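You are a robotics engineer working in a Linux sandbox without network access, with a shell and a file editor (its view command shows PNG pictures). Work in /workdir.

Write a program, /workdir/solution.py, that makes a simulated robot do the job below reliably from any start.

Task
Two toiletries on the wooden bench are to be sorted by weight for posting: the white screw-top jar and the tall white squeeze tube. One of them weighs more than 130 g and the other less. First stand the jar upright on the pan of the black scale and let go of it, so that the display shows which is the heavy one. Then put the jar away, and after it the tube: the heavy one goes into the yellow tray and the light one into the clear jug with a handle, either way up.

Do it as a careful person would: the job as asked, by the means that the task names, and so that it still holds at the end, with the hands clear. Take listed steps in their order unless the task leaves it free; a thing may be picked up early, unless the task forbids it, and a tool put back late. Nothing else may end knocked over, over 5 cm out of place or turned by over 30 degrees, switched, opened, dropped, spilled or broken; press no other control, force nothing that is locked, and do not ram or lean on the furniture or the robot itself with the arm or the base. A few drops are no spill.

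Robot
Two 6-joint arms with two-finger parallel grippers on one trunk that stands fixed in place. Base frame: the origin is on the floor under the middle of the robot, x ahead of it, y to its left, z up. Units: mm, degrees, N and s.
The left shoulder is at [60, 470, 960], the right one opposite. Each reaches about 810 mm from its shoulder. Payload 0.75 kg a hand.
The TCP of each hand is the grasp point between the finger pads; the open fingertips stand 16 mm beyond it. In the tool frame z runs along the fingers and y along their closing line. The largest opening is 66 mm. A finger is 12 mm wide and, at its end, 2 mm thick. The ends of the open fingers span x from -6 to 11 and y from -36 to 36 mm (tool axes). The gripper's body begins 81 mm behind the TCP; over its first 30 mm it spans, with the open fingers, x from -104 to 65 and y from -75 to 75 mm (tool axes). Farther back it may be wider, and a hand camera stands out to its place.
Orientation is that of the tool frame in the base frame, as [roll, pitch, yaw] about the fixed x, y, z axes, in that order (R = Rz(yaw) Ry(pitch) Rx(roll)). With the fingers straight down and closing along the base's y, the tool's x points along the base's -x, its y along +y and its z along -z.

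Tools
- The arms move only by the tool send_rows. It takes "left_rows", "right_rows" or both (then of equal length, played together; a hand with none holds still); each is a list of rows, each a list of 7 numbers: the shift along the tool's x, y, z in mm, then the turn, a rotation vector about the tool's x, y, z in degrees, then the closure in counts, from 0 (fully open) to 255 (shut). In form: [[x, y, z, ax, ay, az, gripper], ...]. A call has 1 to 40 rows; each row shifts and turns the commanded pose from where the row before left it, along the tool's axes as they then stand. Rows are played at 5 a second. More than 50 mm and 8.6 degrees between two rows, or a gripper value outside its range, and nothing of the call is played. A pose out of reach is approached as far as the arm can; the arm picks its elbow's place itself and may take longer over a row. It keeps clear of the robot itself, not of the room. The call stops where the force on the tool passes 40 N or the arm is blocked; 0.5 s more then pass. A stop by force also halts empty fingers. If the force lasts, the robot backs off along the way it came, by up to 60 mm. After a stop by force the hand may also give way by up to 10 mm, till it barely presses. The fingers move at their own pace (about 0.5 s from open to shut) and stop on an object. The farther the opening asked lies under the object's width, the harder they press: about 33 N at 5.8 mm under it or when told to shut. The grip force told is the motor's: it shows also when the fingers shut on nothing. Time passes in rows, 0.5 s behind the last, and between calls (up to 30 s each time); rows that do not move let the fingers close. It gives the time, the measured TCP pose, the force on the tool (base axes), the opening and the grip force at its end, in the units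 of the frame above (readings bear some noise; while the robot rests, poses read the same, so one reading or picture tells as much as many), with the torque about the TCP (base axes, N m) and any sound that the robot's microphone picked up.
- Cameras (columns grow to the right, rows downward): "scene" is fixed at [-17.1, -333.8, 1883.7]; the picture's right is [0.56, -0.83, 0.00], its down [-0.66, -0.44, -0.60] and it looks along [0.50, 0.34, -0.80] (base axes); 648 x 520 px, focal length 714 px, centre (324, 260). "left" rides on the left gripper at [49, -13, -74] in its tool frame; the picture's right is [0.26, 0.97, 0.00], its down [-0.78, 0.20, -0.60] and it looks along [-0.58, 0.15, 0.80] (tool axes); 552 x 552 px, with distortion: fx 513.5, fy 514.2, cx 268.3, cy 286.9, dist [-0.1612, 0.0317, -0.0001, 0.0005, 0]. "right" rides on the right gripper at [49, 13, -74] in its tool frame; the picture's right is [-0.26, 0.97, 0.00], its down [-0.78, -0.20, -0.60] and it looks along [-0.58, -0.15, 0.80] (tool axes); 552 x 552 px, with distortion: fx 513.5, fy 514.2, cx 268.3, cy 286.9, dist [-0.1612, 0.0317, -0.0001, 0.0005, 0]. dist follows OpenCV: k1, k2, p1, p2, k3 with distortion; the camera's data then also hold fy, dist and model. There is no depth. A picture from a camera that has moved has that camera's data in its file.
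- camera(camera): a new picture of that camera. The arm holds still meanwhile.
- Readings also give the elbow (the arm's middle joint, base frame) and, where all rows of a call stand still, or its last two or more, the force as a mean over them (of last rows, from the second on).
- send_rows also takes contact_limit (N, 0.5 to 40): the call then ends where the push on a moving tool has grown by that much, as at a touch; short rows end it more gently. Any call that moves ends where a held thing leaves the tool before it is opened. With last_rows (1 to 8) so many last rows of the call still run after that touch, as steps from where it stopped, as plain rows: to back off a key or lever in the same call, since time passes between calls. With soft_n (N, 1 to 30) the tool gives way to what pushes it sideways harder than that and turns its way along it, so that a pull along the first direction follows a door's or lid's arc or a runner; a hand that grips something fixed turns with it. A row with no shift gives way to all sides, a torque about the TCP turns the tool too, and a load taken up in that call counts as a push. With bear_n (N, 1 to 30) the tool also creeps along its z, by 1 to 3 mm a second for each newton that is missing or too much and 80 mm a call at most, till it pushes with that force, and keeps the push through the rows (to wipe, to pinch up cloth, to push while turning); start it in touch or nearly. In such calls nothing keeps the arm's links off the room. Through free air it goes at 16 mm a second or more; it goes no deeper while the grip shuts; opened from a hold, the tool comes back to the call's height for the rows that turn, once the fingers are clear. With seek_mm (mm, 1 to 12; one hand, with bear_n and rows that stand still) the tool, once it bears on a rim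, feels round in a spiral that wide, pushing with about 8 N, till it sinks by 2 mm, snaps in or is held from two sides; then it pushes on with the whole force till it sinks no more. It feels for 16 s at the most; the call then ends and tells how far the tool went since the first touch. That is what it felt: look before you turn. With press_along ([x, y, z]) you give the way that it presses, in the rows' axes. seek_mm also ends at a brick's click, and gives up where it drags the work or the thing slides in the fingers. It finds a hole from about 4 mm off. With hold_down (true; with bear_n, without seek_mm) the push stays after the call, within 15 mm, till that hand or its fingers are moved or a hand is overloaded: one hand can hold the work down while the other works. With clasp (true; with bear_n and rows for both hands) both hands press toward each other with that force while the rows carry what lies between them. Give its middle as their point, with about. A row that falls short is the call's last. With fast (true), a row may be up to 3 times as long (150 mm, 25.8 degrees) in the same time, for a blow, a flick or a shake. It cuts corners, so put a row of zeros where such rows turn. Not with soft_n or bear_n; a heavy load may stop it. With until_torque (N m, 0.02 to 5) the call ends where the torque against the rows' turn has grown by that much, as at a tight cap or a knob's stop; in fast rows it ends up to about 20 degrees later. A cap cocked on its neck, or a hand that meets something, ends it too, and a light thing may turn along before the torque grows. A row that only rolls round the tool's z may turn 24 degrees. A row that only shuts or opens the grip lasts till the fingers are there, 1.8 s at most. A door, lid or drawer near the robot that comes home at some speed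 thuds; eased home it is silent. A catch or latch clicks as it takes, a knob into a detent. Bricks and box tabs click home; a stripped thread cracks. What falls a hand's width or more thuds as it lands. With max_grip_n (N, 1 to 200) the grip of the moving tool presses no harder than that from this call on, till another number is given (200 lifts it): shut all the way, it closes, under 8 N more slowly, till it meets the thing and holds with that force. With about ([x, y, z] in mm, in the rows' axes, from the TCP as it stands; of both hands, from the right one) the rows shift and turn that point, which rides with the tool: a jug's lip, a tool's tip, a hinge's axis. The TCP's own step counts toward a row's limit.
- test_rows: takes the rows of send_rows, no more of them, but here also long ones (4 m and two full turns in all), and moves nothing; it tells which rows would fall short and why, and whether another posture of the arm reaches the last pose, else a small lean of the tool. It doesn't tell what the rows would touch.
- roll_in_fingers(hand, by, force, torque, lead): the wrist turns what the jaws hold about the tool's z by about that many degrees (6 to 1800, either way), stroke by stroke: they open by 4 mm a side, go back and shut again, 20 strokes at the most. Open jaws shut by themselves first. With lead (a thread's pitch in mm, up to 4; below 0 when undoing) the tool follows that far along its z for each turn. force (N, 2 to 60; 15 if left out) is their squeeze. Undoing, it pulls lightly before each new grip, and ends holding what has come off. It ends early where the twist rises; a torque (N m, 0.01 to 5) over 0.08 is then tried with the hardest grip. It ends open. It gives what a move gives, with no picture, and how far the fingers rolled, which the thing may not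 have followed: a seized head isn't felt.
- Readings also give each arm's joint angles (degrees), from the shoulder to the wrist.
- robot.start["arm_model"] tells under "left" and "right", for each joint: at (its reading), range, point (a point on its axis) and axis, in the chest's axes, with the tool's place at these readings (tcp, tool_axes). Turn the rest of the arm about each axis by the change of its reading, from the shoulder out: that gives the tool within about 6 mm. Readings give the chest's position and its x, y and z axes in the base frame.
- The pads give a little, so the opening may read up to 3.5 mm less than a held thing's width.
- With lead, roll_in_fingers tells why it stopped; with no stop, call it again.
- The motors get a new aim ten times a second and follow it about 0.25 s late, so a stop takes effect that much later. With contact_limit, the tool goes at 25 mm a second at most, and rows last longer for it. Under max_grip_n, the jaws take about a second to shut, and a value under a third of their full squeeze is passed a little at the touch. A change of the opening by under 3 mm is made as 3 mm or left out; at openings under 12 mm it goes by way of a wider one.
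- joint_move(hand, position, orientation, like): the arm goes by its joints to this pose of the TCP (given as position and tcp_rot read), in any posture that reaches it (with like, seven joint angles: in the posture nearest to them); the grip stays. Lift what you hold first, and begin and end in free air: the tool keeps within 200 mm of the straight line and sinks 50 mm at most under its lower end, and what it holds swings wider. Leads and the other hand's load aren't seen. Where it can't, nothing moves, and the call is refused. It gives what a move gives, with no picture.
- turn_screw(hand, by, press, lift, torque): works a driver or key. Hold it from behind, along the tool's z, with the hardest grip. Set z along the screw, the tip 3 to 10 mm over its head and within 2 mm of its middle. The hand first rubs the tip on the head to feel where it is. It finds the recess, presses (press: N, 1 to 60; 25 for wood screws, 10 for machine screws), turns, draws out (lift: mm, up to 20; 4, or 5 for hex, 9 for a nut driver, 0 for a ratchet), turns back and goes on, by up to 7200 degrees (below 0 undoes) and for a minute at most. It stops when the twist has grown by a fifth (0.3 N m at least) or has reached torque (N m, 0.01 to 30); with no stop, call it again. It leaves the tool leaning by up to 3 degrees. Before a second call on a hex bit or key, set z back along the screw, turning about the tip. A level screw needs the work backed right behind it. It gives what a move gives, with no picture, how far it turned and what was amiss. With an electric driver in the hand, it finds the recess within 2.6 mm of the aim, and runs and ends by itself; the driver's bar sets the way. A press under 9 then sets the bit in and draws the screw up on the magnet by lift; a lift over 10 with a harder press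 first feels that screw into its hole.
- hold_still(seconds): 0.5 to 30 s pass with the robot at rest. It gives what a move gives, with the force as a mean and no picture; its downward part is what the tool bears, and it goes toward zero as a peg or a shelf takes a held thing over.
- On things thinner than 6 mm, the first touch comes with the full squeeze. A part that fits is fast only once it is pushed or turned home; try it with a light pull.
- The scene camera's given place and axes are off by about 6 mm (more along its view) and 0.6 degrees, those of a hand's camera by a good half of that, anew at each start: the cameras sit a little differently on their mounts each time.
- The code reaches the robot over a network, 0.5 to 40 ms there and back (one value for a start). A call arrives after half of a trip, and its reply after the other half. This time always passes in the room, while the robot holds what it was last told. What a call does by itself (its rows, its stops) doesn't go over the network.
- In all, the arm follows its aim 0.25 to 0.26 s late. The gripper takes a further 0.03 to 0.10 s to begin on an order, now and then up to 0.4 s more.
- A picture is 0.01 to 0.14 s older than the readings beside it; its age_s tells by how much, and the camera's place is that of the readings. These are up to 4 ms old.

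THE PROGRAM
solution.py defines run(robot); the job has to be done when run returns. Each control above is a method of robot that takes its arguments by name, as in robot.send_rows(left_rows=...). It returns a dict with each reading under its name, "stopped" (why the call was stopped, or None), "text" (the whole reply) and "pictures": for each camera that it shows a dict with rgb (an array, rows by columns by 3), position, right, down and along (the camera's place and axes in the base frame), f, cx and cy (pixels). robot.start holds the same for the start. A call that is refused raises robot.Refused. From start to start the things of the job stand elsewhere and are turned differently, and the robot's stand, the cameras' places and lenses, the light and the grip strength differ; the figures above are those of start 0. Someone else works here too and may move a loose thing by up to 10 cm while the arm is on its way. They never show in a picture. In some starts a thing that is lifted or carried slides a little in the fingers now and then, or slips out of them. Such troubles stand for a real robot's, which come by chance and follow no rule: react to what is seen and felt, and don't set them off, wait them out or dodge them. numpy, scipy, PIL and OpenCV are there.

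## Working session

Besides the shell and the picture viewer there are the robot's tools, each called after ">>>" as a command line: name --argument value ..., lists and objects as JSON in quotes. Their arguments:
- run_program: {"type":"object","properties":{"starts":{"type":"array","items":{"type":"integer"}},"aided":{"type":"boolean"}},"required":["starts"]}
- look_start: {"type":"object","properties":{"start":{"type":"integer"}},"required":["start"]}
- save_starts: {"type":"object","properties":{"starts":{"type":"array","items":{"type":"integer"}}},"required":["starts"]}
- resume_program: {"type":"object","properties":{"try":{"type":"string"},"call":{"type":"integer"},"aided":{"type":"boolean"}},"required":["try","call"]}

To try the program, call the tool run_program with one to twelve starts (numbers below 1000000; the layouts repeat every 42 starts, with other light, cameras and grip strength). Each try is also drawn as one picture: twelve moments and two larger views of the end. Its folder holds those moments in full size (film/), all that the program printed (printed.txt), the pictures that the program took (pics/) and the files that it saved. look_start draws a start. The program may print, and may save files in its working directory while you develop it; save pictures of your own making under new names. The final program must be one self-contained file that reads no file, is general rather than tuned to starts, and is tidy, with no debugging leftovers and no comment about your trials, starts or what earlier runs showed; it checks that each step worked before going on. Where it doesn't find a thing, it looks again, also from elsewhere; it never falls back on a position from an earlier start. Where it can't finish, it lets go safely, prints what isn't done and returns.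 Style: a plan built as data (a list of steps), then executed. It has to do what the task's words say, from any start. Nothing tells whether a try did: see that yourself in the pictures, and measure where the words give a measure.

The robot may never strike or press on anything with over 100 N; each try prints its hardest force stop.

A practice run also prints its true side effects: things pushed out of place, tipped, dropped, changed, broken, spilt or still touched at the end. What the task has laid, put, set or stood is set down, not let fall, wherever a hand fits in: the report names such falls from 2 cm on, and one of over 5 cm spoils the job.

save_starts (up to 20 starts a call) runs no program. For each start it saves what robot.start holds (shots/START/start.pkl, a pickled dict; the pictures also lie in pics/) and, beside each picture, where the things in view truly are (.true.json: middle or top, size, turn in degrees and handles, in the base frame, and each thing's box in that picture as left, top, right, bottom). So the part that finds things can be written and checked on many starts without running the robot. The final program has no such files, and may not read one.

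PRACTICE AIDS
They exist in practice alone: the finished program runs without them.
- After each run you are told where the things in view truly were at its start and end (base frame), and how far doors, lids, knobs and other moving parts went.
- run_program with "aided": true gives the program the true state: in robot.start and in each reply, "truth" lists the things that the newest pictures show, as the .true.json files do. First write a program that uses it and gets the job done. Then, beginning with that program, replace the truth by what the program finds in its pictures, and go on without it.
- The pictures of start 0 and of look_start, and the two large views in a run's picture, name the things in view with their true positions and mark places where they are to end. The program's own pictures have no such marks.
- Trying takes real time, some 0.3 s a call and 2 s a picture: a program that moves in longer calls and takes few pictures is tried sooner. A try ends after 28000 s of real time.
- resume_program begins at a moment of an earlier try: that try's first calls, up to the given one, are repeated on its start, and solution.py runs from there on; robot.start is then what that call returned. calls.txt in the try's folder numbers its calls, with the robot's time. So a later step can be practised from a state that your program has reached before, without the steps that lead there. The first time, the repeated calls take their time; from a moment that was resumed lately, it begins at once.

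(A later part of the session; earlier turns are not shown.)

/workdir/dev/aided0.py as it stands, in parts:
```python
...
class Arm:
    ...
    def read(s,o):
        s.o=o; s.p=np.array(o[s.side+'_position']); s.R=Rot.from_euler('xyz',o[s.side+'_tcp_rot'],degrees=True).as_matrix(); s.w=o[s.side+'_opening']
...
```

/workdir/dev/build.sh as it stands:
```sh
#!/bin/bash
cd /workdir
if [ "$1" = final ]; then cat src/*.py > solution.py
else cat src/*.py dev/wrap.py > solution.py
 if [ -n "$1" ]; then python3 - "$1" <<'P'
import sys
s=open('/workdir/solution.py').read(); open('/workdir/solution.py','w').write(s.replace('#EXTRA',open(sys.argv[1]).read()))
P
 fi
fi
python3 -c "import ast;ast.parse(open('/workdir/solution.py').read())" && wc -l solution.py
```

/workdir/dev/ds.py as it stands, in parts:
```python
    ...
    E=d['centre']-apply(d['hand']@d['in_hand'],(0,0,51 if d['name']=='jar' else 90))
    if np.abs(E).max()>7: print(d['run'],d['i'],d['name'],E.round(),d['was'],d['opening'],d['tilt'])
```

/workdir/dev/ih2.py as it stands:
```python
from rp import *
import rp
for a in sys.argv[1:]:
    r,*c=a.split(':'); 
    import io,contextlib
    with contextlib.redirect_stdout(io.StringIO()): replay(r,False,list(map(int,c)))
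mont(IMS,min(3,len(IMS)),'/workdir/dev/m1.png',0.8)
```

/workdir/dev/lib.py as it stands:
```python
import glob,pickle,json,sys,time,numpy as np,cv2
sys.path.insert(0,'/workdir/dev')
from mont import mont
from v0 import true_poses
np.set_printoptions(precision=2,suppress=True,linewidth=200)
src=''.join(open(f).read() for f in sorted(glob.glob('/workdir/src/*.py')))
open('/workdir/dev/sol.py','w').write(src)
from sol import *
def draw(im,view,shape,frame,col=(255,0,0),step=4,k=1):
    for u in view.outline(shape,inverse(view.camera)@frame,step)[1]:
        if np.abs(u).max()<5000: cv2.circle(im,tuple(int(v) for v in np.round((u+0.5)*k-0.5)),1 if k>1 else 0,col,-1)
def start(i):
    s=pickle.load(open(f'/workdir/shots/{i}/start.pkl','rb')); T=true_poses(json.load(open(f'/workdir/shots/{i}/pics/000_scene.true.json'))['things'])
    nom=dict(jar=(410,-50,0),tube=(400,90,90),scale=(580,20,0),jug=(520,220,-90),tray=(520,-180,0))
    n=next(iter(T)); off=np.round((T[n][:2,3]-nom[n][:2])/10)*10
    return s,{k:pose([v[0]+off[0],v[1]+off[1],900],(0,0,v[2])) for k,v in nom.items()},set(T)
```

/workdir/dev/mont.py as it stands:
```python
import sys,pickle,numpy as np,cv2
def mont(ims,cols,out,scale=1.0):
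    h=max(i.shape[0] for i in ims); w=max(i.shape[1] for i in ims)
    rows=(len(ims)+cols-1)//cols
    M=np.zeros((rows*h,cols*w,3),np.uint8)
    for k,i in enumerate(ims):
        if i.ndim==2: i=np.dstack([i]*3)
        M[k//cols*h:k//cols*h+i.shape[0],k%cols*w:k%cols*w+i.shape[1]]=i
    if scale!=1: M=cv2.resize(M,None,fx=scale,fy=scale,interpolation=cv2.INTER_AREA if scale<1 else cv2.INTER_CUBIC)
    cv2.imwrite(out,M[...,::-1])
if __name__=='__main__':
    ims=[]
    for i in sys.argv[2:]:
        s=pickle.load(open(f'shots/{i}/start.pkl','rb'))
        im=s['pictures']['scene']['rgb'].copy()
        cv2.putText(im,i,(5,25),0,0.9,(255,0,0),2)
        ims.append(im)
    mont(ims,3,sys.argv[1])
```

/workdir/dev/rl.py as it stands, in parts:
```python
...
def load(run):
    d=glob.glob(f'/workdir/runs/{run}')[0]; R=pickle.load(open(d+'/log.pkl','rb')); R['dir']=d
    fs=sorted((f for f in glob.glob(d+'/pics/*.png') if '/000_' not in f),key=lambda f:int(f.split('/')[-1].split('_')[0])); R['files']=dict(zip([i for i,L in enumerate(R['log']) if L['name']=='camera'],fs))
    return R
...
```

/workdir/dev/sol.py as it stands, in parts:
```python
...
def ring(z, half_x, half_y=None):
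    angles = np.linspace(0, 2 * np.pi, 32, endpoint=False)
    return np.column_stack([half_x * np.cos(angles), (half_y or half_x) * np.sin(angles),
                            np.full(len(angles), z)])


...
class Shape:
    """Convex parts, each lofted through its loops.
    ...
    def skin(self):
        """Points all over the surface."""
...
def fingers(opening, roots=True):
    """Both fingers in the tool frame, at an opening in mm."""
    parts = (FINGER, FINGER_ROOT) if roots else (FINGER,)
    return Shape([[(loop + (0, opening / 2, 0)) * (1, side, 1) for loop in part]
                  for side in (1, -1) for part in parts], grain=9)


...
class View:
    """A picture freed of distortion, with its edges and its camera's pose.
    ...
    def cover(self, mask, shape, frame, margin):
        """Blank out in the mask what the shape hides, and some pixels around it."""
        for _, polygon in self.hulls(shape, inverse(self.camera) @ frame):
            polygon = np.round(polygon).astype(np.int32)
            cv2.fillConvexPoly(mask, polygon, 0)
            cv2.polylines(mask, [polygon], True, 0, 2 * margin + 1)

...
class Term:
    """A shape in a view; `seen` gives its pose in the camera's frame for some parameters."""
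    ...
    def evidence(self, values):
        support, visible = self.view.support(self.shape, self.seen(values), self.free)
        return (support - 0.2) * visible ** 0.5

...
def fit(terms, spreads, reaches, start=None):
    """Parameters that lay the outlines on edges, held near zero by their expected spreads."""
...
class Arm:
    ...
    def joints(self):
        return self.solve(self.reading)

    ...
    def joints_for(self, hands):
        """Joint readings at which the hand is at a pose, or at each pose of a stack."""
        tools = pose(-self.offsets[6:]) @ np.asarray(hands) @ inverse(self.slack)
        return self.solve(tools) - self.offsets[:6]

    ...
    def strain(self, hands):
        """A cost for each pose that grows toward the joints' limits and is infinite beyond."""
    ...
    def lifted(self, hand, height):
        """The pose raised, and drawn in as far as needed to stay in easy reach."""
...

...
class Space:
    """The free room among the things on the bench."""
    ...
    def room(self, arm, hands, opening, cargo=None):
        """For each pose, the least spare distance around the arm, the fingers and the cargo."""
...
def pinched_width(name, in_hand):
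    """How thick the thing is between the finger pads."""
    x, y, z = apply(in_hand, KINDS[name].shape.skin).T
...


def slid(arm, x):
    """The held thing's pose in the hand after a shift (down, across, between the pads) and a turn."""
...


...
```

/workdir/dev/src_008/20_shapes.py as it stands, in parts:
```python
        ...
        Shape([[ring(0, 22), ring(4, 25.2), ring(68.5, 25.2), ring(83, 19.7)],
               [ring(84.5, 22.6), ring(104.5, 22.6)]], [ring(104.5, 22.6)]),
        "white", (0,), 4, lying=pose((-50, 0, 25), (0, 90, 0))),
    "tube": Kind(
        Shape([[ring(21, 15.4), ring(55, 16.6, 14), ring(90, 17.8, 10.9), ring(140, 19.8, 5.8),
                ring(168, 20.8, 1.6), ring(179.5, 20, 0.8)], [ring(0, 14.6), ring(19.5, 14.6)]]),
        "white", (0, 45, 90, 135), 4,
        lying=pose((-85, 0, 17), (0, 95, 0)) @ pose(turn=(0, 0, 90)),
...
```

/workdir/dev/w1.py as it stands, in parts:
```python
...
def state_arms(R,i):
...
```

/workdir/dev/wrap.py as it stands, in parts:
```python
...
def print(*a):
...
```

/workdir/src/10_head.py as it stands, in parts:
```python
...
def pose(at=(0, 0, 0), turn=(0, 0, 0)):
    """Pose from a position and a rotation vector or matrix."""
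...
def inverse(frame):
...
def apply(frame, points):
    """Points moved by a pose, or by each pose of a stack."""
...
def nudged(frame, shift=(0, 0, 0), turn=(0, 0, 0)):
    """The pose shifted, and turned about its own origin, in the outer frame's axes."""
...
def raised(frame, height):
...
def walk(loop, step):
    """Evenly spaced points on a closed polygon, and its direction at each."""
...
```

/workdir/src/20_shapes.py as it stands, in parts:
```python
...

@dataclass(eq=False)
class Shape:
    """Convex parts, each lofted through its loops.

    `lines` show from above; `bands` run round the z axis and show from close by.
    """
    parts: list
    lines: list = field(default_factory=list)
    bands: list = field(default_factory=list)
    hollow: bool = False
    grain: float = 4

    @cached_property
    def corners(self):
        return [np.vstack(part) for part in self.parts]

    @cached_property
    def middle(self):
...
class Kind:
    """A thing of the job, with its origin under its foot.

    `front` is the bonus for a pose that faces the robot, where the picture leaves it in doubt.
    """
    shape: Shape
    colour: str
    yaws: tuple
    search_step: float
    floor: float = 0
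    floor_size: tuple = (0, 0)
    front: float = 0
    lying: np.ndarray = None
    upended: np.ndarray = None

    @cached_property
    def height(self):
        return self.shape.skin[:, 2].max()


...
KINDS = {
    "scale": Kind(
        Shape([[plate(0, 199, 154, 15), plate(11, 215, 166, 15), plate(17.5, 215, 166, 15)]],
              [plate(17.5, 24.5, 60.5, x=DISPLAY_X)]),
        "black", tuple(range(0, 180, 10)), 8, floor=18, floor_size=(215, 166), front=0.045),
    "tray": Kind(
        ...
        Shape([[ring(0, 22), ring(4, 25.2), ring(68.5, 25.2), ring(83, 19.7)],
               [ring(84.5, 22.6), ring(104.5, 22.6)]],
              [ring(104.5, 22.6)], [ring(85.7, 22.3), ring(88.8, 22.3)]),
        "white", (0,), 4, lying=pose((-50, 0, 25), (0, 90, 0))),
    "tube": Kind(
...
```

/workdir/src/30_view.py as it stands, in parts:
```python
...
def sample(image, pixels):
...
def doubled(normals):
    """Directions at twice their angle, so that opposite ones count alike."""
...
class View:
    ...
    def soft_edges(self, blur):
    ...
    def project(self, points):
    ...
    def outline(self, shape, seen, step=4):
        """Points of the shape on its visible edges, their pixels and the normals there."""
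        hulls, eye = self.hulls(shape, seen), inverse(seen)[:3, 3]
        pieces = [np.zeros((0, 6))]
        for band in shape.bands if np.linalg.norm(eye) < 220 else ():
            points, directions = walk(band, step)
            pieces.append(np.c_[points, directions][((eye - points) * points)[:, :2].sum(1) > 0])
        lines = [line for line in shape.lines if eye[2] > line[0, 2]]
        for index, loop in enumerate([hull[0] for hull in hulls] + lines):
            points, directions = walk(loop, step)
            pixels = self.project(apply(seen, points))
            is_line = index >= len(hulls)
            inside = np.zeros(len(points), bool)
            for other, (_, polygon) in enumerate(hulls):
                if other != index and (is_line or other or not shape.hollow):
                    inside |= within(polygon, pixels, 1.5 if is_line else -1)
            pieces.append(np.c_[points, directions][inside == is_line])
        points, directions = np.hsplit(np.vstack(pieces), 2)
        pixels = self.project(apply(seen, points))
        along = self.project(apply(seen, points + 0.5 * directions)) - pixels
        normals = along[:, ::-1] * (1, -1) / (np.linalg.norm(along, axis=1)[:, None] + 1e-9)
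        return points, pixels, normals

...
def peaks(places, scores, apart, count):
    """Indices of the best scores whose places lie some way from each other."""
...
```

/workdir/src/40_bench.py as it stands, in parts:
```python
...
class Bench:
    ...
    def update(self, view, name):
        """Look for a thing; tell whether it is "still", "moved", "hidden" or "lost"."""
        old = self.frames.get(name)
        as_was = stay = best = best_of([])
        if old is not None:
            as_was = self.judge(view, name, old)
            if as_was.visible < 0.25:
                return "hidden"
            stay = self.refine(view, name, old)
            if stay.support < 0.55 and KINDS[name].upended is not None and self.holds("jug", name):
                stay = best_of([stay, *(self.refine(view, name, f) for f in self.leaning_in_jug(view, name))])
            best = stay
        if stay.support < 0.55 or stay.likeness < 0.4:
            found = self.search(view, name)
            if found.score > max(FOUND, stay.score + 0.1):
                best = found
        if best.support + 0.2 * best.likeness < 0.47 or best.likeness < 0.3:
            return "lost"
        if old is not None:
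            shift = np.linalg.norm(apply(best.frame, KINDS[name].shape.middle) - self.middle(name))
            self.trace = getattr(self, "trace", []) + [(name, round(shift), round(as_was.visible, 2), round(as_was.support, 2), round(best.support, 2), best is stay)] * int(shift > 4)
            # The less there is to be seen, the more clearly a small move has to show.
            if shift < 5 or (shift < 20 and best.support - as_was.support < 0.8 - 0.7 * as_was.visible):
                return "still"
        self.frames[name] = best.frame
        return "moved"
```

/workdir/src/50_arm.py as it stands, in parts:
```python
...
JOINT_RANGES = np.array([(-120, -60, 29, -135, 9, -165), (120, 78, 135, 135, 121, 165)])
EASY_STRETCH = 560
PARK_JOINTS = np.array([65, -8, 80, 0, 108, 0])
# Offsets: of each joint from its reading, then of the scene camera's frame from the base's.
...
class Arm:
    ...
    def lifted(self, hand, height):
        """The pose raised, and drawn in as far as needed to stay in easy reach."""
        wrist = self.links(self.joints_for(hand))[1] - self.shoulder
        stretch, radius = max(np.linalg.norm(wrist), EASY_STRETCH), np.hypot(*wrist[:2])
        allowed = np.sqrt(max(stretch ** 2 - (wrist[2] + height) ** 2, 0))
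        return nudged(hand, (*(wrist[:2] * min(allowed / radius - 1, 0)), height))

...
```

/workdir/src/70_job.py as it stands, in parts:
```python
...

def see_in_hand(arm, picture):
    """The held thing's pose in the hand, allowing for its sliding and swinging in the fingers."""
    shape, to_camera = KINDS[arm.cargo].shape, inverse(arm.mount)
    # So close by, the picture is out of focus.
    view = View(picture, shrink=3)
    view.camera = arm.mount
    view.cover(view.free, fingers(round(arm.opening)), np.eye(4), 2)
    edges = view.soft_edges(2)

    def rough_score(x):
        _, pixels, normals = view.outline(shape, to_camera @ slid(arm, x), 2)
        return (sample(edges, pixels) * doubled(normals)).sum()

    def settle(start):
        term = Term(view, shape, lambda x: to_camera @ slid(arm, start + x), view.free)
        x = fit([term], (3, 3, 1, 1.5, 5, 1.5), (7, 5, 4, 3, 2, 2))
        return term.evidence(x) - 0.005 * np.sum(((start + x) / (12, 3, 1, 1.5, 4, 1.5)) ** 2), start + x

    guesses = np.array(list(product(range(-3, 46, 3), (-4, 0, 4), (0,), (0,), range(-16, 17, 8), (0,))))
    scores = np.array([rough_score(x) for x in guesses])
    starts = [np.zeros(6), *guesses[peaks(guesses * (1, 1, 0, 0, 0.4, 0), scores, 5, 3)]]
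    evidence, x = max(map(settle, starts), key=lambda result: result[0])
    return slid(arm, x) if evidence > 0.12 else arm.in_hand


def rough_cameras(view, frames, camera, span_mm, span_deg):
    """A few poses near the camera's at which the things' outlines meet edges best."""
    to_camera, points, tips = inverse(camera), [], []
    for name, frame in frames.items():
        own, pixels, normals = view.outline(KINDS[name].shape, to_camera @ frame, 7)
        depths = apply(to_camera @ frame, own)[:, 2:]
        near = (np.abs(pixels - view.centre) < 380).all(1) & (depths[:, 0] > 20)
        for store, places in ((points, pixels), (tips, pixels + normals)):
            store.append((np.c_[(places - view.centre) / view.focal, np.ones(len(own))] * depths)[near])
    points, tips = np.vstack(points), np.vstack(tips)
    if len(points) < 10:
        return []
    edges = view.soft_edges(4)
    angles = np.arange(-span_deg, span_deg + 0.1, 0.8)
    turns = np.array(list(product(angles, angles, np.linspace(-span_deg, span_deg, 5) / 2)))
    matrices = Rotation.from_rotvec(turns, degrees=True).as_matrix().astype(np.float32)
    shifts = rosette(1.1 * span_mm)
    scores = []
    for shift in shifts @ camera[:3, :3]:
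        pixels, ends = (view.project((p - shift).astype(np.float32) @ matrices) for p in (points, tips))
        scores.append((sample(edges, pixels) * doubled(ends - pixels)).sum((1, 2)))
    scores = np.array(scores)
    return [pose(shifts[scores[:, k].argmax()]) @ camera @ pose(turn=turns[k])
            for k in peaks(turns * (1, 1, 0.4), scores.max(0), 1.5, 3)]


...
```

```bash
cd /workdir/dev && python3 ev.py 018 | cut -c1-520; python3 rl.py 018_start28 b 74 96; python3 rl.py 018_start30 b 14 24; python3 rl.py 017_start30 b 14 20
```

```text
018_start28 calls 153 => jar [614 -39 969] t0; 59(9,5,-34)t2 66:slid36 => jar [ 458 -117  951] t0; => jar [575 173 955] t0; => tube [ 571 -230  994] t0;
018_start29 calls 117 => jar [609  41 969] t0; 62:slid3 => jar [579 279 955] t0; => tube [ 594 -131  994] t0;
018_start30 calls 192 18(-2,-4,21)t1 18:slid21 => jar [ 414 -150  951] t0; => jar [565 -69 969] t0; => jar [ 402 -165  951] t0; 124:slid3 => jar [519 115 955] t0; => tube [ 523 -279  994] t0;
018_start31 calls 121 => jar [563  -5 969] t0; 70:slid5 => jar [525 217 955] t0; => tube [ 521 -181  994] t0;
74 l put/pick/travel/follow 30 t125 [ 313   33 1067] F20 w66.0 
75 scene  
76 left [ 311.   35. 1066.] 
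77 l put/pick/travel/follow 8 t129 [ 387  -62 1058] F8 w66.0 
78 scene  
79 left [ 386.  -61. 1059.] 
80 l put/pick/go_straight/follow 5 t131 [ 402  -94 1028] F27 w66.0 
81 l put/pick/go_straight/follow 1 t132 [ 413  -89 1029] F27 w66.0 
82 left [ 413.  -89. 1029.] 
83 l put/pick/go_straight/follow 6 t134 [ 447 -109 1003] F34 w66.0 
84 left [ 448. -109. 1004.] 
85 l pick/grip_and_lift/grip/set_opening 2 t136 [ 449 -110 1003] F25 w42.9 
86 l pick/grip_and_lift/go_straight/follow 5 t137 [ 446 -102 1038] F11 w42.9 
87 scene  
88 left [ 444. -102. 1040.] 
89 l go_straight/follow 4 t139 [ 439  -92 1087] F38 w42.9 
90 scene  
91 left [ 439.  -93. 1087.] 
92 l go_straight/follow 4 t141 [ 435  -82 1124] F12 w42.9 
93 scene  
94 left [ 433.  -82. 1125.] 
95 l put/set_down/travel/follow 18 t146 [ 557  179 1176] F23 w42.9 
96 l put/set_down/go_straight/follow 2 t147 [ 557  179 1163] F8 w42.9 
14 right [ 413. -156.  965.] 
15 r pick/grip_and_lift/grip/set_opening 2 t24 [ 413 -156  965] F9 w48.3 
16 r pick/grip_and_lift/go_straight/follow 4 t25 [ 413 -158 1003] F10 w48.3 
17 scene  
18 right [ 415. -154. 1004.] 
19 r grip_and_lift/put_back/sink_onto/follow 1 t27 [ 414 -155 1005] F10 w48.3 
20 r grip_and_lift/put_back/sink_onto/follow 1 t27 [ 415 -154 1001] F3 w48.3 
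21 r grip_and_lift/put_back/sink_onto/follow 1 t28 [ 415 -153  996] F6 w48.3 
22 r grip_and_lift/put_back/sink_onto/follow 1 t29 [ 416 -153  993] F6 w48.3 
23 r grip_and_lift/put_back/sink_onto/follow 1 t30 [ 416 -153  989] F6 w48.3 
24 r grip_and_lift/put_back/sink_onto/follow 1 t31 [ 416 -153  985] F5 w48.3 
14 right [ 414. -156.  966.] 
15 r pick/grip_and_lift/grip/set_opening 2 t24 [ 414 -156  966] F9 w47.8 
16 r pick/grip_and_lift/go_straight/follow 4 t26 [ 412 -157 1005] F12 w47.8 
17 scene  
18 right [ 415. -154. 1005.] 
19 r set_down/travel/follow 12 t29 [ 568  -69 1007] F25 w47.8 
20 r set_down/go_straight/follow 1 t30 [ 568  -69 1007] F29 w47.8 
```

```bash
cd /workdir/dev && python3 rl.py 018_start28 b 53 68 | cut -c1-110; python3 ih2.py 018_start30:14:18 018_start28:55:59:63:66
```

```text
53 right [ 571.  -55. 1002.] 
54 r put/pick/go_straight/follow 6 t89 [603 -32 979] F28 w65.7 
55 right [605. -31. 980.] 
56 r pick/grip_and_lift/grip/set_opening 2 t90 [605 -30 980] F6 w47.9 
57 r pick/grip_and_lift/go_straight/follow 5 t92 [ 600  -37 1017] F19 w43.2 
58 scene  
59 right [ 600.  -37. 1016.] 
60 r put/set_down/travel/follow 29 t99 [ 441 -105  997] F18 w43.2 
61 r put/set_down/go_straight/follow 2 t100 [ 441 -105  997] F17 w43.2 
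62 r put/set_down/go_straight/follow 1 t101 [ 440 -106  996] F18 w43.2 
63 r put/set_down/go_straight/follow 1 t102 [ 440 -106  996] F20 w43.2 
64 r put/set_down/go_straight/follow 1 t103 [ 439 -106  996] F18 w43.2 
65 scene  
66 right [ 443. -106.  999.] 
67 r put/set_down/sink_onto/follow 2 t104 [ 434 -105  999] F19 w43.2 
68 r put/set_down/sink_onto/follow 1 t105 [ 433 -105  999] F23 w43.2 
```

View /workdir/dev/m1.png

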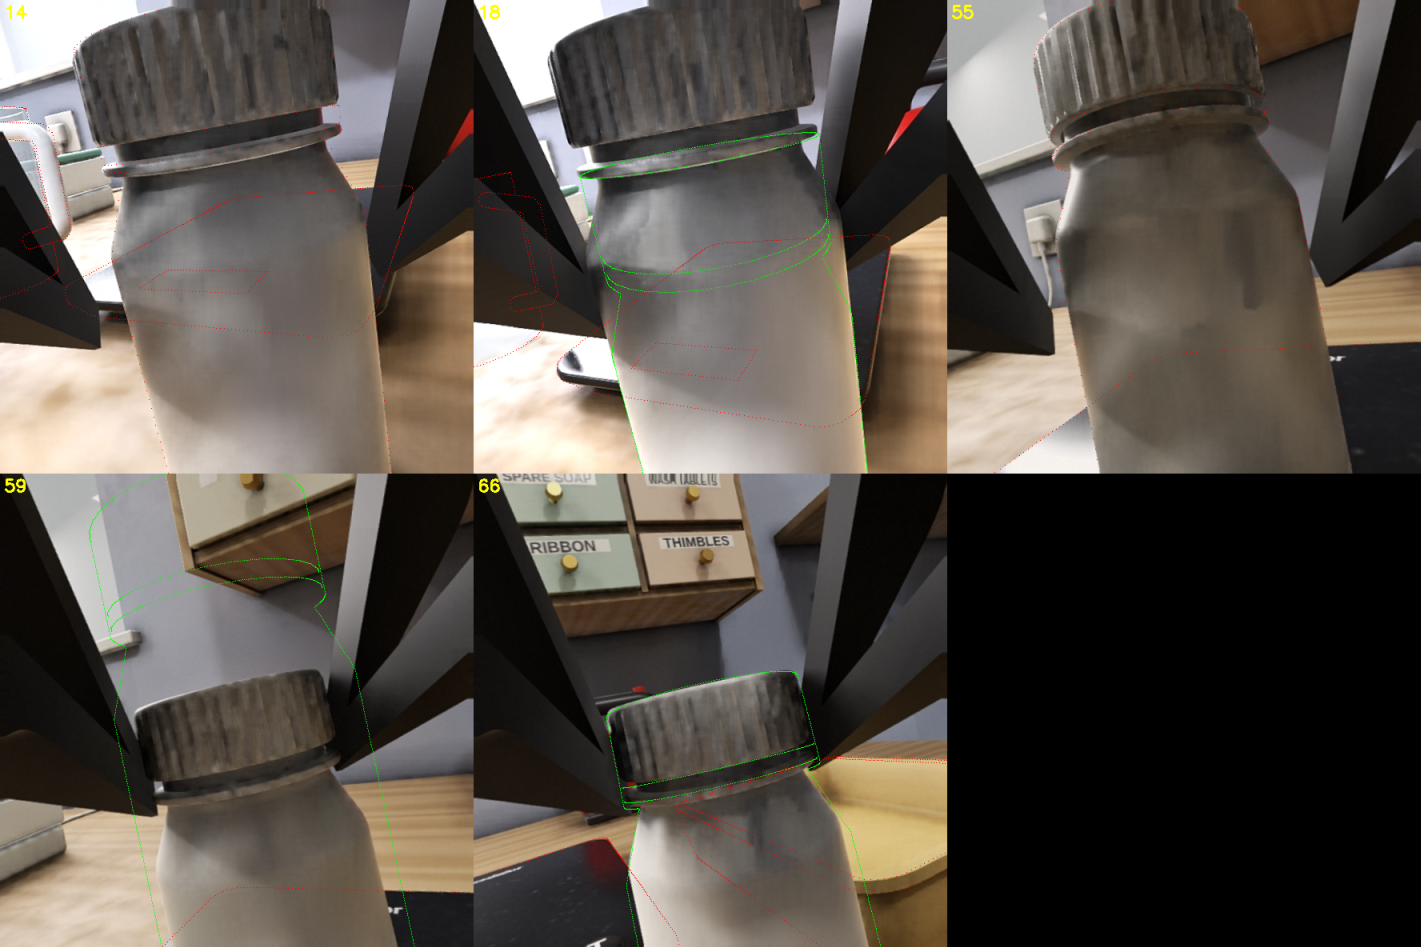

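```bash
cd /workdir/dev && sed -i "s/if np.abs(E).max()>7: print/if np.abs(E).max()>7 and d['name']=='jar': print/" ds.py && python3 ds.py && cat > j2.py <<'P'
"""fit the close-up model of the jar"""
from lib import *
import multiprocessing as mp
cv2.setNumThreads(1)
D=[d for d in pickle.load(open('/tmp/inhand.pkl','rb')) if d['name']=='jar']
def truepose(d):
    f=d['hand']@d['in_hand']; return inverse(d['hand'])@nudged(f,d['centre']-apply(f,(0,0,51)))
D=[d for k,d in enumerate(D) if d['tilt']<5 and (k%5==0 or d['opening']<44)]
V=[]
for d in D:
    v=View(d['pic'],2); v.camera=d['mount']; v.cover(v.free,fingers(round(d['opening'])),np.eye(4),3); V.append(v)
def shape(p):
    return Shape([[ring(0,22),ring(4,p['R']),ring(p['sh'],p['R']),ring(p['nz'],p['nr'])],[ring(p['nz'],p['nr']),ring(p['lb'],p['nr'])],[ring(p['rb'],p['rr']),ring(p['rt'],p['rr'])],[ring(p['lb'],p['lr']),ring(p['lt'],p['lr'])]],[ring(p['lt'],p['lr'])],[ring(p['rt'],p['rr']),ring(p['lb'],p['lr'])])
P0=dict(R=25.2,sh=68.5,nz=83,nr=19.7,lb=89.2,rb=84,rt=85.5,rr=22.4,lr=22.6,lt=104.5)
def go(a):
    k,p,f,reach=a; v=V[k]; tc=inverse(v.camera); mid=apply(f,(0,0,80))
    mv=lambda x:pose(mid+x[:3],x[3:])@pose(-mid)@f
    t=Term(v,shape(p),lambda x:tc@mv(x),v.free); x=fit([t],(3,3,3,2,2,2),reach); return t.evidence(x),mv(x)
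if __name__=='__main__':
    print(len(D))
    with mp.Pool(2) as Q:
        F=[]
        for k,d in enumerate(D):
            f=truepose(d); F.append(max(Q.map(go,[(k,P0,f@pose((0,0,dz)),(8,6,4,3,2,2)) for dz in (-3,0,3,-1.5)]),key=lambda r:r[0])[1])
        p=dict(P0); sc=lambda p:Q.map(go,[(k,p,F[k],(3,2,2)) for k in range(len(D))])
        best=np.mean([r[0] for r in sc(p)]); print(best)
        for it in range(3):
            for key in p:
                if key=='R': continue
                for s in np.array((1,-1))*(1.0 if key in('sh','nz') else 0.4):
                    while True:
                        q=dict(p); q[key]=round(q[key]+s,2); R=sc(q); m=np.mean([r[0] for r in R])
                        if m>best+0.0005: best,p=m,q; F=[r[1] for r in R]
                        else: break
            print(round(best,3),{k:float(v) for k,v in p.items()},flush=True)
    ims=[]
    for k in (0,7,len(D)-1):
        v=View(D[k]['pic']); v.camera=D[k]['mount']; im=v.rgb.astype(np.uint8).copy(); draw(im,v,shape(p),F[k],(0,255,0),0.3); ims.append(im[::-1,::-1].copy())
    mont(ims,3,'/workdir/dev/m1.png',0.8)
P
time python3 j2.py
```

```text
424 238
009_start8 23 jar [  1.  -3. -35.] 48.6 41.9 1
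010_start3 19 jar [  1.  -4. -29.] 47.7 42.9 1
012_start23 20 jar [ -2.   1. -27.] 48.8 40.9 1
015_start20 18 jar [  3.   1. -30.] 47.9 49.5 1
017_start0 60 jar [-1.  8.  2.] 47.7 47.7 1
017_start36 60 jar [  3.   3. -16.] 47.9 48.1 0
018_start28 59 jar [  9.   5. -34.] 47.9 43.2 2
018_start28 66 jar [  7.  -4. -37.] 43.2 43.2 0
89
0.3275647457232719
0.358 {'R': 25.2, 'sh': 68.5, 'nz': 81.0, 'nr': 19.7, 'lb': 88.8, 'rb': 83.6, 'rt': 85.5, 'rr': 22.4, 'lr': 22.2, 'lt': 104.9}
0.361 {'R': 25.2, 'sh': 69.5, 'nz': 81.0, 'nr': 19.7, 'lb': 88.8, 'rb': 84.0, 'rt': 85.5, 'rr': 22.4, 'lr': 22.2, 'lt': 104.9}
0.363 {'R': 25.2, 'sh': 69.5, 'nz': 81.0, 'nr': 20.1, 'lb': 88.8, 'rb': 84.0, 'rt': 85.5, 'rr': 22.4, 'lr': 22.2, 'lt': 104.9}
real	0m35.568s
user	0m43.102s
sys	0m1.160s
```

View /workdir/dev/m1.png

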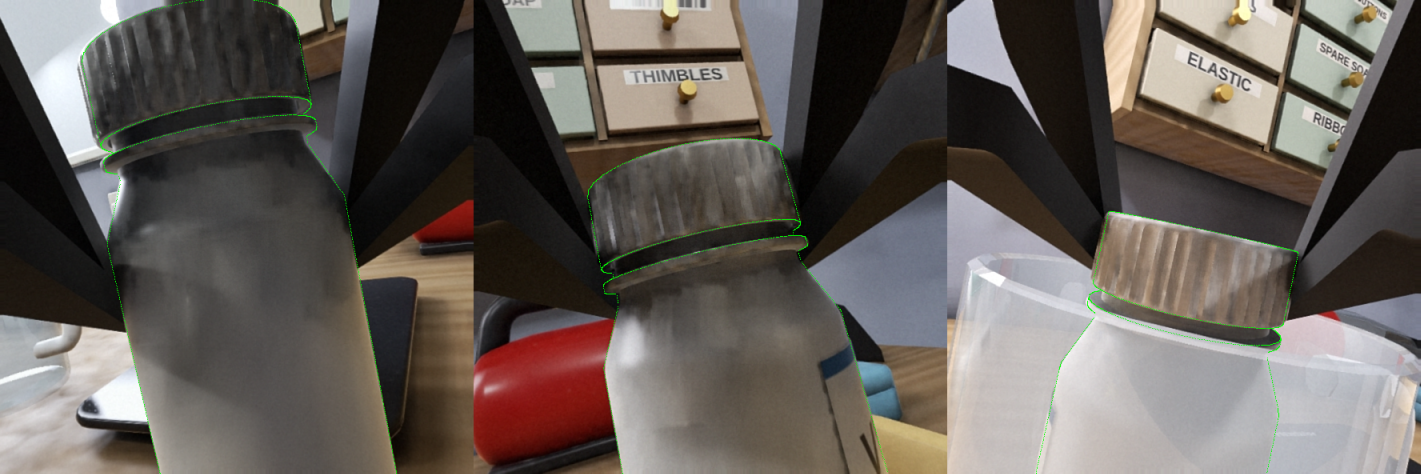

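```bash
cd /workdir && python3 - <<'P'
p='src/20_shapes.py'; s=open(p).read()
s=s.replace('''    `lines` show from above; `bands` run round the z axis and show from close by.
''','''    `lines` show from above; `bands` run round the z axis and show on the near side.
''')
s=s.replace('''[ring(84.5, 22.6), ring(104.5, 22.6)]],
              [ring(104.5, 22.6)], [ring(85.7, 22.3), ring(88.8, 22.3)]),
        "white", (0,), 4, lying=pose((-50, 0, 25), (0, 90, 0))),''','''[ring(84.5, 22.6), ring(104.5, 22.6)]], [ring(104.5, 22.6)]),
        "white", (0,), 4, lying=pose((-50, 0, 25), (0, 90, 0)),
        close_up=Shape([[ring(0, 22), ring(4, 25.2), ring(69.5, 25.2), ring(81, 20)],
                        [ring(81, 20), ring(88.8, 20)], [ring(84, 22.4), ring(85.5, 22.4)],
                        [ring(88.8, 22.3), ring(104.9, 22.3)]],
                       [ring(104.9, 22.3)], [ring(85.5, 22.4), ring(88.8, 22.3)])),''')
s=s.replace('''    upended: np.ndarray = None

''','''    upended: np.ndarray = None
    close_up: Shape = None

''')
open(p,'w').write(s)
p='src/30_view.py'; s=open(p).read()
s=s.replace("for band in shape.bands if np.linalg.norm(eye) < 220 else ():","for band in shape.bands:")
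open(p,'w').write(s)
P
cd dev && cat > ih5.py <<'P'
from lib import *
import types, multiprocessing as mp
cv2.setNumThreads(1)
D=[d for d in pickle.load(open('/tmp/inhand.pkl','rb')) if d['name']=='jar' and d['tilt']<30]
RIB=np.vstack([ring(z,22.3) for z in (93,97,101)])
def find(arm,picture,SH,REACH,BL):
    shape, to_camera = KINDS['jar'].close_up, inverse(arm.mount)
    view = View(picture, shrink=SH); view.camera = arm.mount
    view.cover(view.free, fingers(round(arm.opening)), np.eye(4), 6//SH)
    edges = view.soft_edges(BL)
    def rough_score(x):
        _, pixels, normals = view.outline(shape, to_camera @ slid(arm, x), 2)
        return (sample(edges, pixels) * doubled(normals)).sum()
    def settle(start):
        term = Term(view, shape, lambda x: to_camera @ slid(arm, start + x), view.free)
        x = fit([term], (3, 3, 1, 1.5, 5, 1.5), REACH)
        seen=term.seen(x); eye=inverse(seen)[:3,3]; p=RIB[((eye-RIB)*RIB)[:,:2].sum(1)>0]
        u=view.project(apply(seen,p)); t=view.project(apply(seen,p+(0,0,1)))-u; n=t[:,::-1]*(1,-1)/np.linalg.norm(t,axis=1)[:,None]
        ok=sample(view.free,u)>0
        rib=(sample(view.edges,u)*doubled(n)).sum(1)[ok].mean() if ok.sum()>4 else 0
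        return term.evidence(x), rib, pinched_width('jar',slid(arm,start+x))-arm.opening, start+x
    guesses = np.array(list(product(range(-3, 46, 3), (-10,-5, 0, 5,10), (0,), (0,), range(-16, 17, 8), (0,))))
    scores = np.array([rough_score(x) for x in guesses])
    starts = [np.zeros(6), *guesses[peaks(guesses * (1, 0.6, 0, 0, 0.3, 0), scores, 5, 5)]]
    return [settle(s) for s in starts]
def one(a):
    k,up,*cfg=a; d=D[k]
    ih=inverse(d['hand'])@raised(d['hand']@d['in_hand'],up)
    arm=types.SimpleNamespace(cargo='jar',mount=d['mount'],hand=d['hand'],in_hand=ih,opening=d['opening'])
    out=[]
    for ev,rib,w,x in find(arm,d['pic'],*cfg):
        g=d['hand']@slid(arm,x); E=d['centre']-apply(g,(0,0,51)); out.append((ev,rib,w,np.abs(E).max(),abs(np.degrees(np.arccos(min(1,g[2,2])))-d['tilt']),*x))
    return np.array(out)
if __name__=='__main__':
    jobs=[(k,0) for k in range(len(D))]+[(k,up) for k,d in enumerate(D) if d['opening']<45 and k%2 for up in (30,)]
    RES={}
    for cfg in ((2,(10,7,5,3,2,2),3),(3,(7,5,4,3,2,2),2)):
        with mp.Pool(2) as P: RES[cfg[0]]=P.map(one,[(*j,*cfg) for j in jobs])
    pickle.dump((jobs,[(d['run'],d['i']) for d in D],RES),open('/tmp/ih5.pkl','wb'))
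P
time python3 ih5.py; cat > ih6.py <<'P'
import pickle,numpy as np
np.set_printoptions(precision=2,suppress=True,linewidth=200)
jobs,names,RES=pickle.load(open('/tmp/ih5.pkl','rb'))
for sh,RR in RES.items():
    for wr,wo,sp in ((0,0,(12,3,1,1.5,4,1.5)),(0,0.04,(14,6,1,1.5,3,1.5)),(0.2,0.04,(14,6,1,1.5,3,1.5)),(0.4,0.04,(14,6,1,1.5,3,1.5))):
        L=[];B=[]
        for r in RR:
            s=r[:,0]+wr*r[:,1]-wo*np.maximum(r[:,2]-4,0)-0.005*((r[:,5:]/sp)**2).sum(1)
            good=r[:,3]<7.5; bad=r[:,3]>10
            L.append((s[good].max() if good.any() else -1)-(s[bad].max() if bad.any() else -0.2)); B.append((s.max(),*r[s.argmax(),3:5]))
        L=np.array(L);B=np.array(B); o=np.argsort(L)[:5]
        print(sh,wr,wo,'n',len(L),'lead',L[o],'minscore',np.sort(B[:,0])[:3],'err',np.percentile(B[:,1],[50,90,99]),'tilt',np.percentile(B[:,2],[90,100]),[(*names[jobs[k][0]],jobs[k][1]) for k in o[:3]])
P
python3 ih6.py
```

```text
2 0 0 n 254 lead [-1.07 -0.88  0.04  0.09  0.1 ] minscore [-0.12  0.07  0.18] err [1.47 3.26 7.29] tilt [0.97 2.15] [('012_start23', 20, 30), ('018_start28', 59, 30), ('018_start30', 50, 0)]
2 0 0.04 n 254 lead [-0.86 -0.81  0.04  0.08  0.09] minscore [-0.19 -0.14  0.18] err [1.47 3.26 7.29] tilt [0.97 2.15] [('012_start23', 20, 30), ('018_start28', 59, 30), ('018_start30', 50, 0)]
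2 0.2 0.04 n 254 lead [-0.86 -0.81  0.06  0.14  0.14] minscore [-0.19 -0.14  0.22] err [1.47 3.3  7.29] tilt [0.97 2.15] [('012_start23', 20, 30), ('018_start28', 59, 30), ('018_start30', 50, 0)]
2 0.4 0.04 n 254 lead [-0.86 -0.82  0.06  0.17  0.2 ] minscore [-0.18 -0.14  0.27] err [1.47 3.3  7.29] tilt [0.97 2.15] [('012_start23', 20, 30), ('018_start28', 59, 30), ('018_start30', 50, 0)]
3 0 0 n 254 lead [-1.08 -0.9   0.03  0.03  0.03] minscore [-0.1   0.08  0.18] err [1.47 3.22 8.04] tilt [0.98 2.31] [('012_start23', 20, 30), ('018_start28', 59, 30), ('017_start34', 66, 0)]
3 0 0.04 n 254 lead [-0.86 -0.84  0.03  0.03  0.04] minscore [-0.16 -0.14  0.18] err [1.47 3.3  8.04] tilt [0.98 2.31] [('012_start23', 20, 30), ('018_start28', 59, 30), ('017_start0', 64, 0)]
3 0.2 0.04 n 254 lead [-0.86 -0.85  0.09  0.09  0.1 ] minscore [-0.15 -0.14  0.24] err [1.47 3.3  8.04] tilt [0.98 2.31] [('012_start23', 20, 30), ('018_start28', 59, 30), ('017_start0', 23, 0)]
3 0.4 0.04 n 254 lead [-0.86 -0.85  0.09  0.15  0.17] minscore [-0.15 -0.14  0.29] err [1.47 3.3  8.04] tilt [0.98 2.31] [('012_start23', 20, 30), ('018_start28', 59, 30), ('018_start30', 50, 0)]
real	2m54.100s
user	4m40.941s
sys	0m1.953s
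```

```bash
cd /workdir && python3 - <<'P'
p='src/20_shapes.py'; s=open(p).read()
s=s.replace('''    `lines` show from above; `bands` run round the z axis and show on the near side.
''','''    `lines` show from above; `marks` lie on a wall round the z axis and show on its near side.
''')
s=s.replace("    bands: list = field(default_factory=list)\n","    marks: np.ndarray = field(default_factory=lambda: np.zeros((0, 6)))\n")
s=s.replace('''@dataclass(eq=False)
class Shape:''','''def wall_marks(radius, bands, ribs):
    """Points and directions of the bands round a wall and the ribs along it, at these heights."""
    return np.vstack([np.hstack(walk(ring(z, radius), 4)) for z in bands]
                     + [[(*point, 0, 0, 1) for point in ring(z, radius)] for z in ribs])


@dataclass(eq=False)
class Shape:''')
s=s.replace("[ring(104.9, 22.3)], [ring(85.5, 22.4), ring(88.8, 22.3)])),","[ring(104.9, 22.3)], wall_marks(22.3, (85.5, 88.8), (94, 100)))),")
open(p,'w').write(s)
p='src/30_view.py'; s=open(p).read()
a=s.index("        pieces = [np.zeros((0, 6))]\n"); b=s.index("        lines = [line for line in shape.lines")
s=s[:a]+"        pieces = [shape.marks[((eye[:2] - shape.marks[:, :2]) * shape.marks[:, :2]).sum(1) > 0]]\n"+s[b:]
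open(p,'w').write(s)
p='src/70_job.py'; s=open(p).read()
a=s.index('def see_in_hand('); b=s.index('def rough_cameras(')
s=s[:a]+'''def see_in_hand(arm, picture):
    """The held thing's pose in the hand, allowing for its sliding and swinging in the fingers."""
    shape, to_camera = KINDS[arm.cargo].close_up or KINDS[arm.cargo].shape, inverse(arm.mount)
    # So close by, the picture is out of focus.
    view = View(picture, shrink=2)
    view.camera = arm.mount
    view.cover(view.free, fingers(round(arm.opening)), np.eye(4), 3)
    edges = view.soft_edges(3)

    def rough_score(x):
        _, pixels, normals = view.outline(shape, to_camera @ slid(arm, x))
        return (sample(edges, pixels) * doubled(normals)).sum()

    def settle(start):
        term = Term(view, shape, lambda x: to_camera @ slid(arm, start + x), view.free)
        x = fit([term], (3, 3, 1, 1.5, 5, 1.5), (10, 7, 5, 3, 2, 2))
        # The pads give a little, but the fingers cannot be far inside the thing.
        overlap = max(pinched_width(arm.cargo, slid(arm, start + x)) - arm.opening - 4, 0)
        doubt = 0.005 * np.sum(((start + x) / (14, 6, 1, 1.5, 3, 1.5)) ** 2) + min(0.04 * overlap, 0.1)
        return term.evidence(x) - doubt, start + x

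    guesses = np.array(list(product(range(-3, 46, 3), range(-10, 11, 5), (0,), (0,), range(-16, 17, 8), (0,))))
    scores = np.array([rough_score(x) for x in guesses])
    starts = [np.zeros(6), *guesses[peaks(guesses * (1, 0.6, 0, 0, 0.3, 0), scores, 5, 5)]]
    results = list(map(settle, starts)); arm.results = results
    evidence, x = max(results, key=lambda result: result[0])
    return slid(arm, x) if evidence > 0.08 else arm.in_hand


'''+s[b:]
open(p,'w').write(s)
P
cd dev && cat > ih3.py <<'P'
from lib import *
import types, multiprocessing as mp
cv2.setNumThreads(1)
D=[d for d in pickle.load(open('/tmp/inhand.pkl','rb')) if d['name']=='jar' and d['tilt']<30]
def one(a):
    k,up=a; d=D[k]
    ih=inverse(d['hand'])@raised(d['hand']@d['in_hand'],up)
    arm=types.SimpleNamespace(cargo='jar',mount=d['mount'],hand=d['hand'],in_hand=ih,opening=d['opening'])
    err=lambda f:np.abs(d['centre']-apply(d['hand']@f,(0,0,51))).max()
    t=time.process_time(); f=see_in_hand(arm,d['pic']); t=time.process_time()-t
    r=np.array([(s,err(slid(arm,x))) for s,x in arm.results])
    lead=r[r[:,1]<7.5,0].max(initial=-1)-r[r[:,1]>11,0].max(initial=-0.2)
    return err(f),abs(np.degrees(np.arccos(min(1,(d['hand']@f)[2,2])))-d['tilt']),t,lead,r[:,0].max()
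if __name__=='__main__':
    small=[k for k,d in enumerate(D) if np.abs(d['centre']-apply(d['hand']@d['in_hand'],(0,0,51))).max()<7]
    for up,ks in ((0,range(len(D))),(30,[k for k in small if D[k]['opening']<45][::2]),(12,small[::6])):
        with mp.Pool(2) as P: R=np.array(P.map(one,[(k,up) for k in ks]))
        print(up,len(R),np.percentile(R[:,:3],[50,90,100],axis=0).round(1).T.tolist(),'lead',np.sort(R[:,3])[:5],'score',np.sort(R[:,4])[:3],[(D[k]['run'],D[k]['i'],round(r[0])) for k,r in zip(ks,R) if r[0]>6.5],flush=True)
P
time python3 ih3.py
```

```text
0 226 [[1.5, 3.2, 8.1], [0.4, 1.2, 3.3], [0.5, 0.5, 0.6]] lead [0.12 0.13 0.13 0.13 0.13] score [0.16 0.16 0.17] [('010_start3', 19, 8), ('017_start0', 60, 7)]
30 27 [[1.4, 4.3, 5.5], [0.3, 1.6, 5.5], [0.5, 0.5, 0.5]] lead [0.06 0.19 0.23 0.23 0.24] score [0.1  0.18 0.18] []
12 37 [[1.1, 3.1, 4.3], [0.4, 1.0, 2.2], [0.5, 0.5, 0.5]] lead [0.13 0.14 0.15 0.17 0.22] score [0.14 0.16 0.2 ] []
real	1m20.076s
user	2m21.893s
sys	0m1.937s
```

```bash
cd /workdir && sed -i 's/    results = list(map(settle, starts)); arm.results = results\n//' src/70_job.py && python3 - <<'P'
p='/workdir/src/70_job.py'; s=open(p).read()
s=s.replace('''    results = list(map(settle, starts)); arm.results = results
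    evidence, x = max(results, key''','''    evidence, x = max(map(settle, starts), key''')
open(p,'w').write(s)
P
cd dev; cat w1.py | head -20; cat > w2.py <<'P'
from w1 import *
R=load('018_start28'); b,arms=state_arms(R,88)[:2]
print(type(arms))
a=arms['left'] if isinstance(arms,dict) else arms[0]
print(a.joints.round(1), a.cargo)
for h in (20,60,120,160): print(h,a.joints_for(a.lifted(a.hand,h)).round(1),a.strain(a.lifted(a.hand,h)))
cargo=apply(a.in_hand,KINDS['jar'].shape.skin[::5])
print(Space(b).room(a,[a.hand]+[a.lifted(a.hand,h) for h in (20,60,120,160)],a.opening,cargo))
P
python3 w2.py
```

```text
from c1 import *
import sol
def state_arms(R,i):
    st=after(R,i)
    class Fake: start=R['start']
    arms=[]
    for s in ('left','right'):
        a=Arm(Fake,s); A=st['arms'][s]
        a.offsets,a.slack,a.reading,a.cargo,a.in_hand,a.opening,a.mount=A['offsets'],A['slack'],A['reading'],A['cargo'],A['in_hand'],A['opening'],A['mount']; arms.append(a)
    b=Bench(); b.frames=dict(st['frames']); b.first_frames=dict(after(R,3)['frames'])
    return b,arms
def desc(f): return f"{f[:3,3].round()} dir {np.degrees(np.arctan2(f[1,2],f[0,2])):.0f} tilt {np.degrees(np.arccos(np.clip(f[2,2],-1,1))):.0f} xz {f[2,0]:.2f}"
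if __name__=='__main__':
  for run,name,ii in (('016_start22','tube',[27]),('016_start21','tube',[27,30,35,36,40,41,116]),('015_start26','jar',[26,30,31,66]),('015_start20','jar',[26,27,32,41,42,47,60]),('015_start22','jar',[27,66,80])):
    R=load(run); T=truths(R)
    for i in ii:
        b,arms=state_arms(R,i-1)
        print(run,i,'/'.join(R['log'][i-1]['where'][-4:-2]),desc(b.frames[name]) if name in b.frames else None,'true',T[i-1][name][2].round(),T[i-1][name][1])
<class 'list'>
[-61.7  53.3  25.7  29.6  52.4 -35.5] jar
20 [-61.7  51.2  25.8  28.9  54.3 -34.2] inf
60 [-61.7  46.7  26.   27.5  58.1 -31.8] inf
120 [-61.7  39.5  26.2  25.7  64.3 -28.3] inf
160 [-61.7  34.3  26.4  24.7  68.8 -26. ] inf
[32.07 35.   35.   35.   35.  ]
```

```bash
cd /workdir && python3 - <<'P'
p='src/50_arm.py'; s=open(p).read()
s=s.replace("EASY_STRETCH = 560\n","EASY_STRETCH, FULL_STRETCH = 560, 582\n")
s=s.replace("stretch, radius = max(np.linalg.norm(wrist), EASY_STRETCH), np.hypot(*wrist[:2])","stretch, radius = np.clip(np.linalg.norm(wrist), EASY_STRETCH, FULL_STRETCH), np.hypot(*wrist[:2])")
open(p,'w').write(s)
p='src/40_bench.py'; s=open(p).read()
s=''.join(l for l in s.splitlines(True) if 'self.trace' not in l)
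open(p,'w').write(s)
P
grep -n "trace\|results" src/*.py; dev/build.sh
```

```text
1785 solution.py
```

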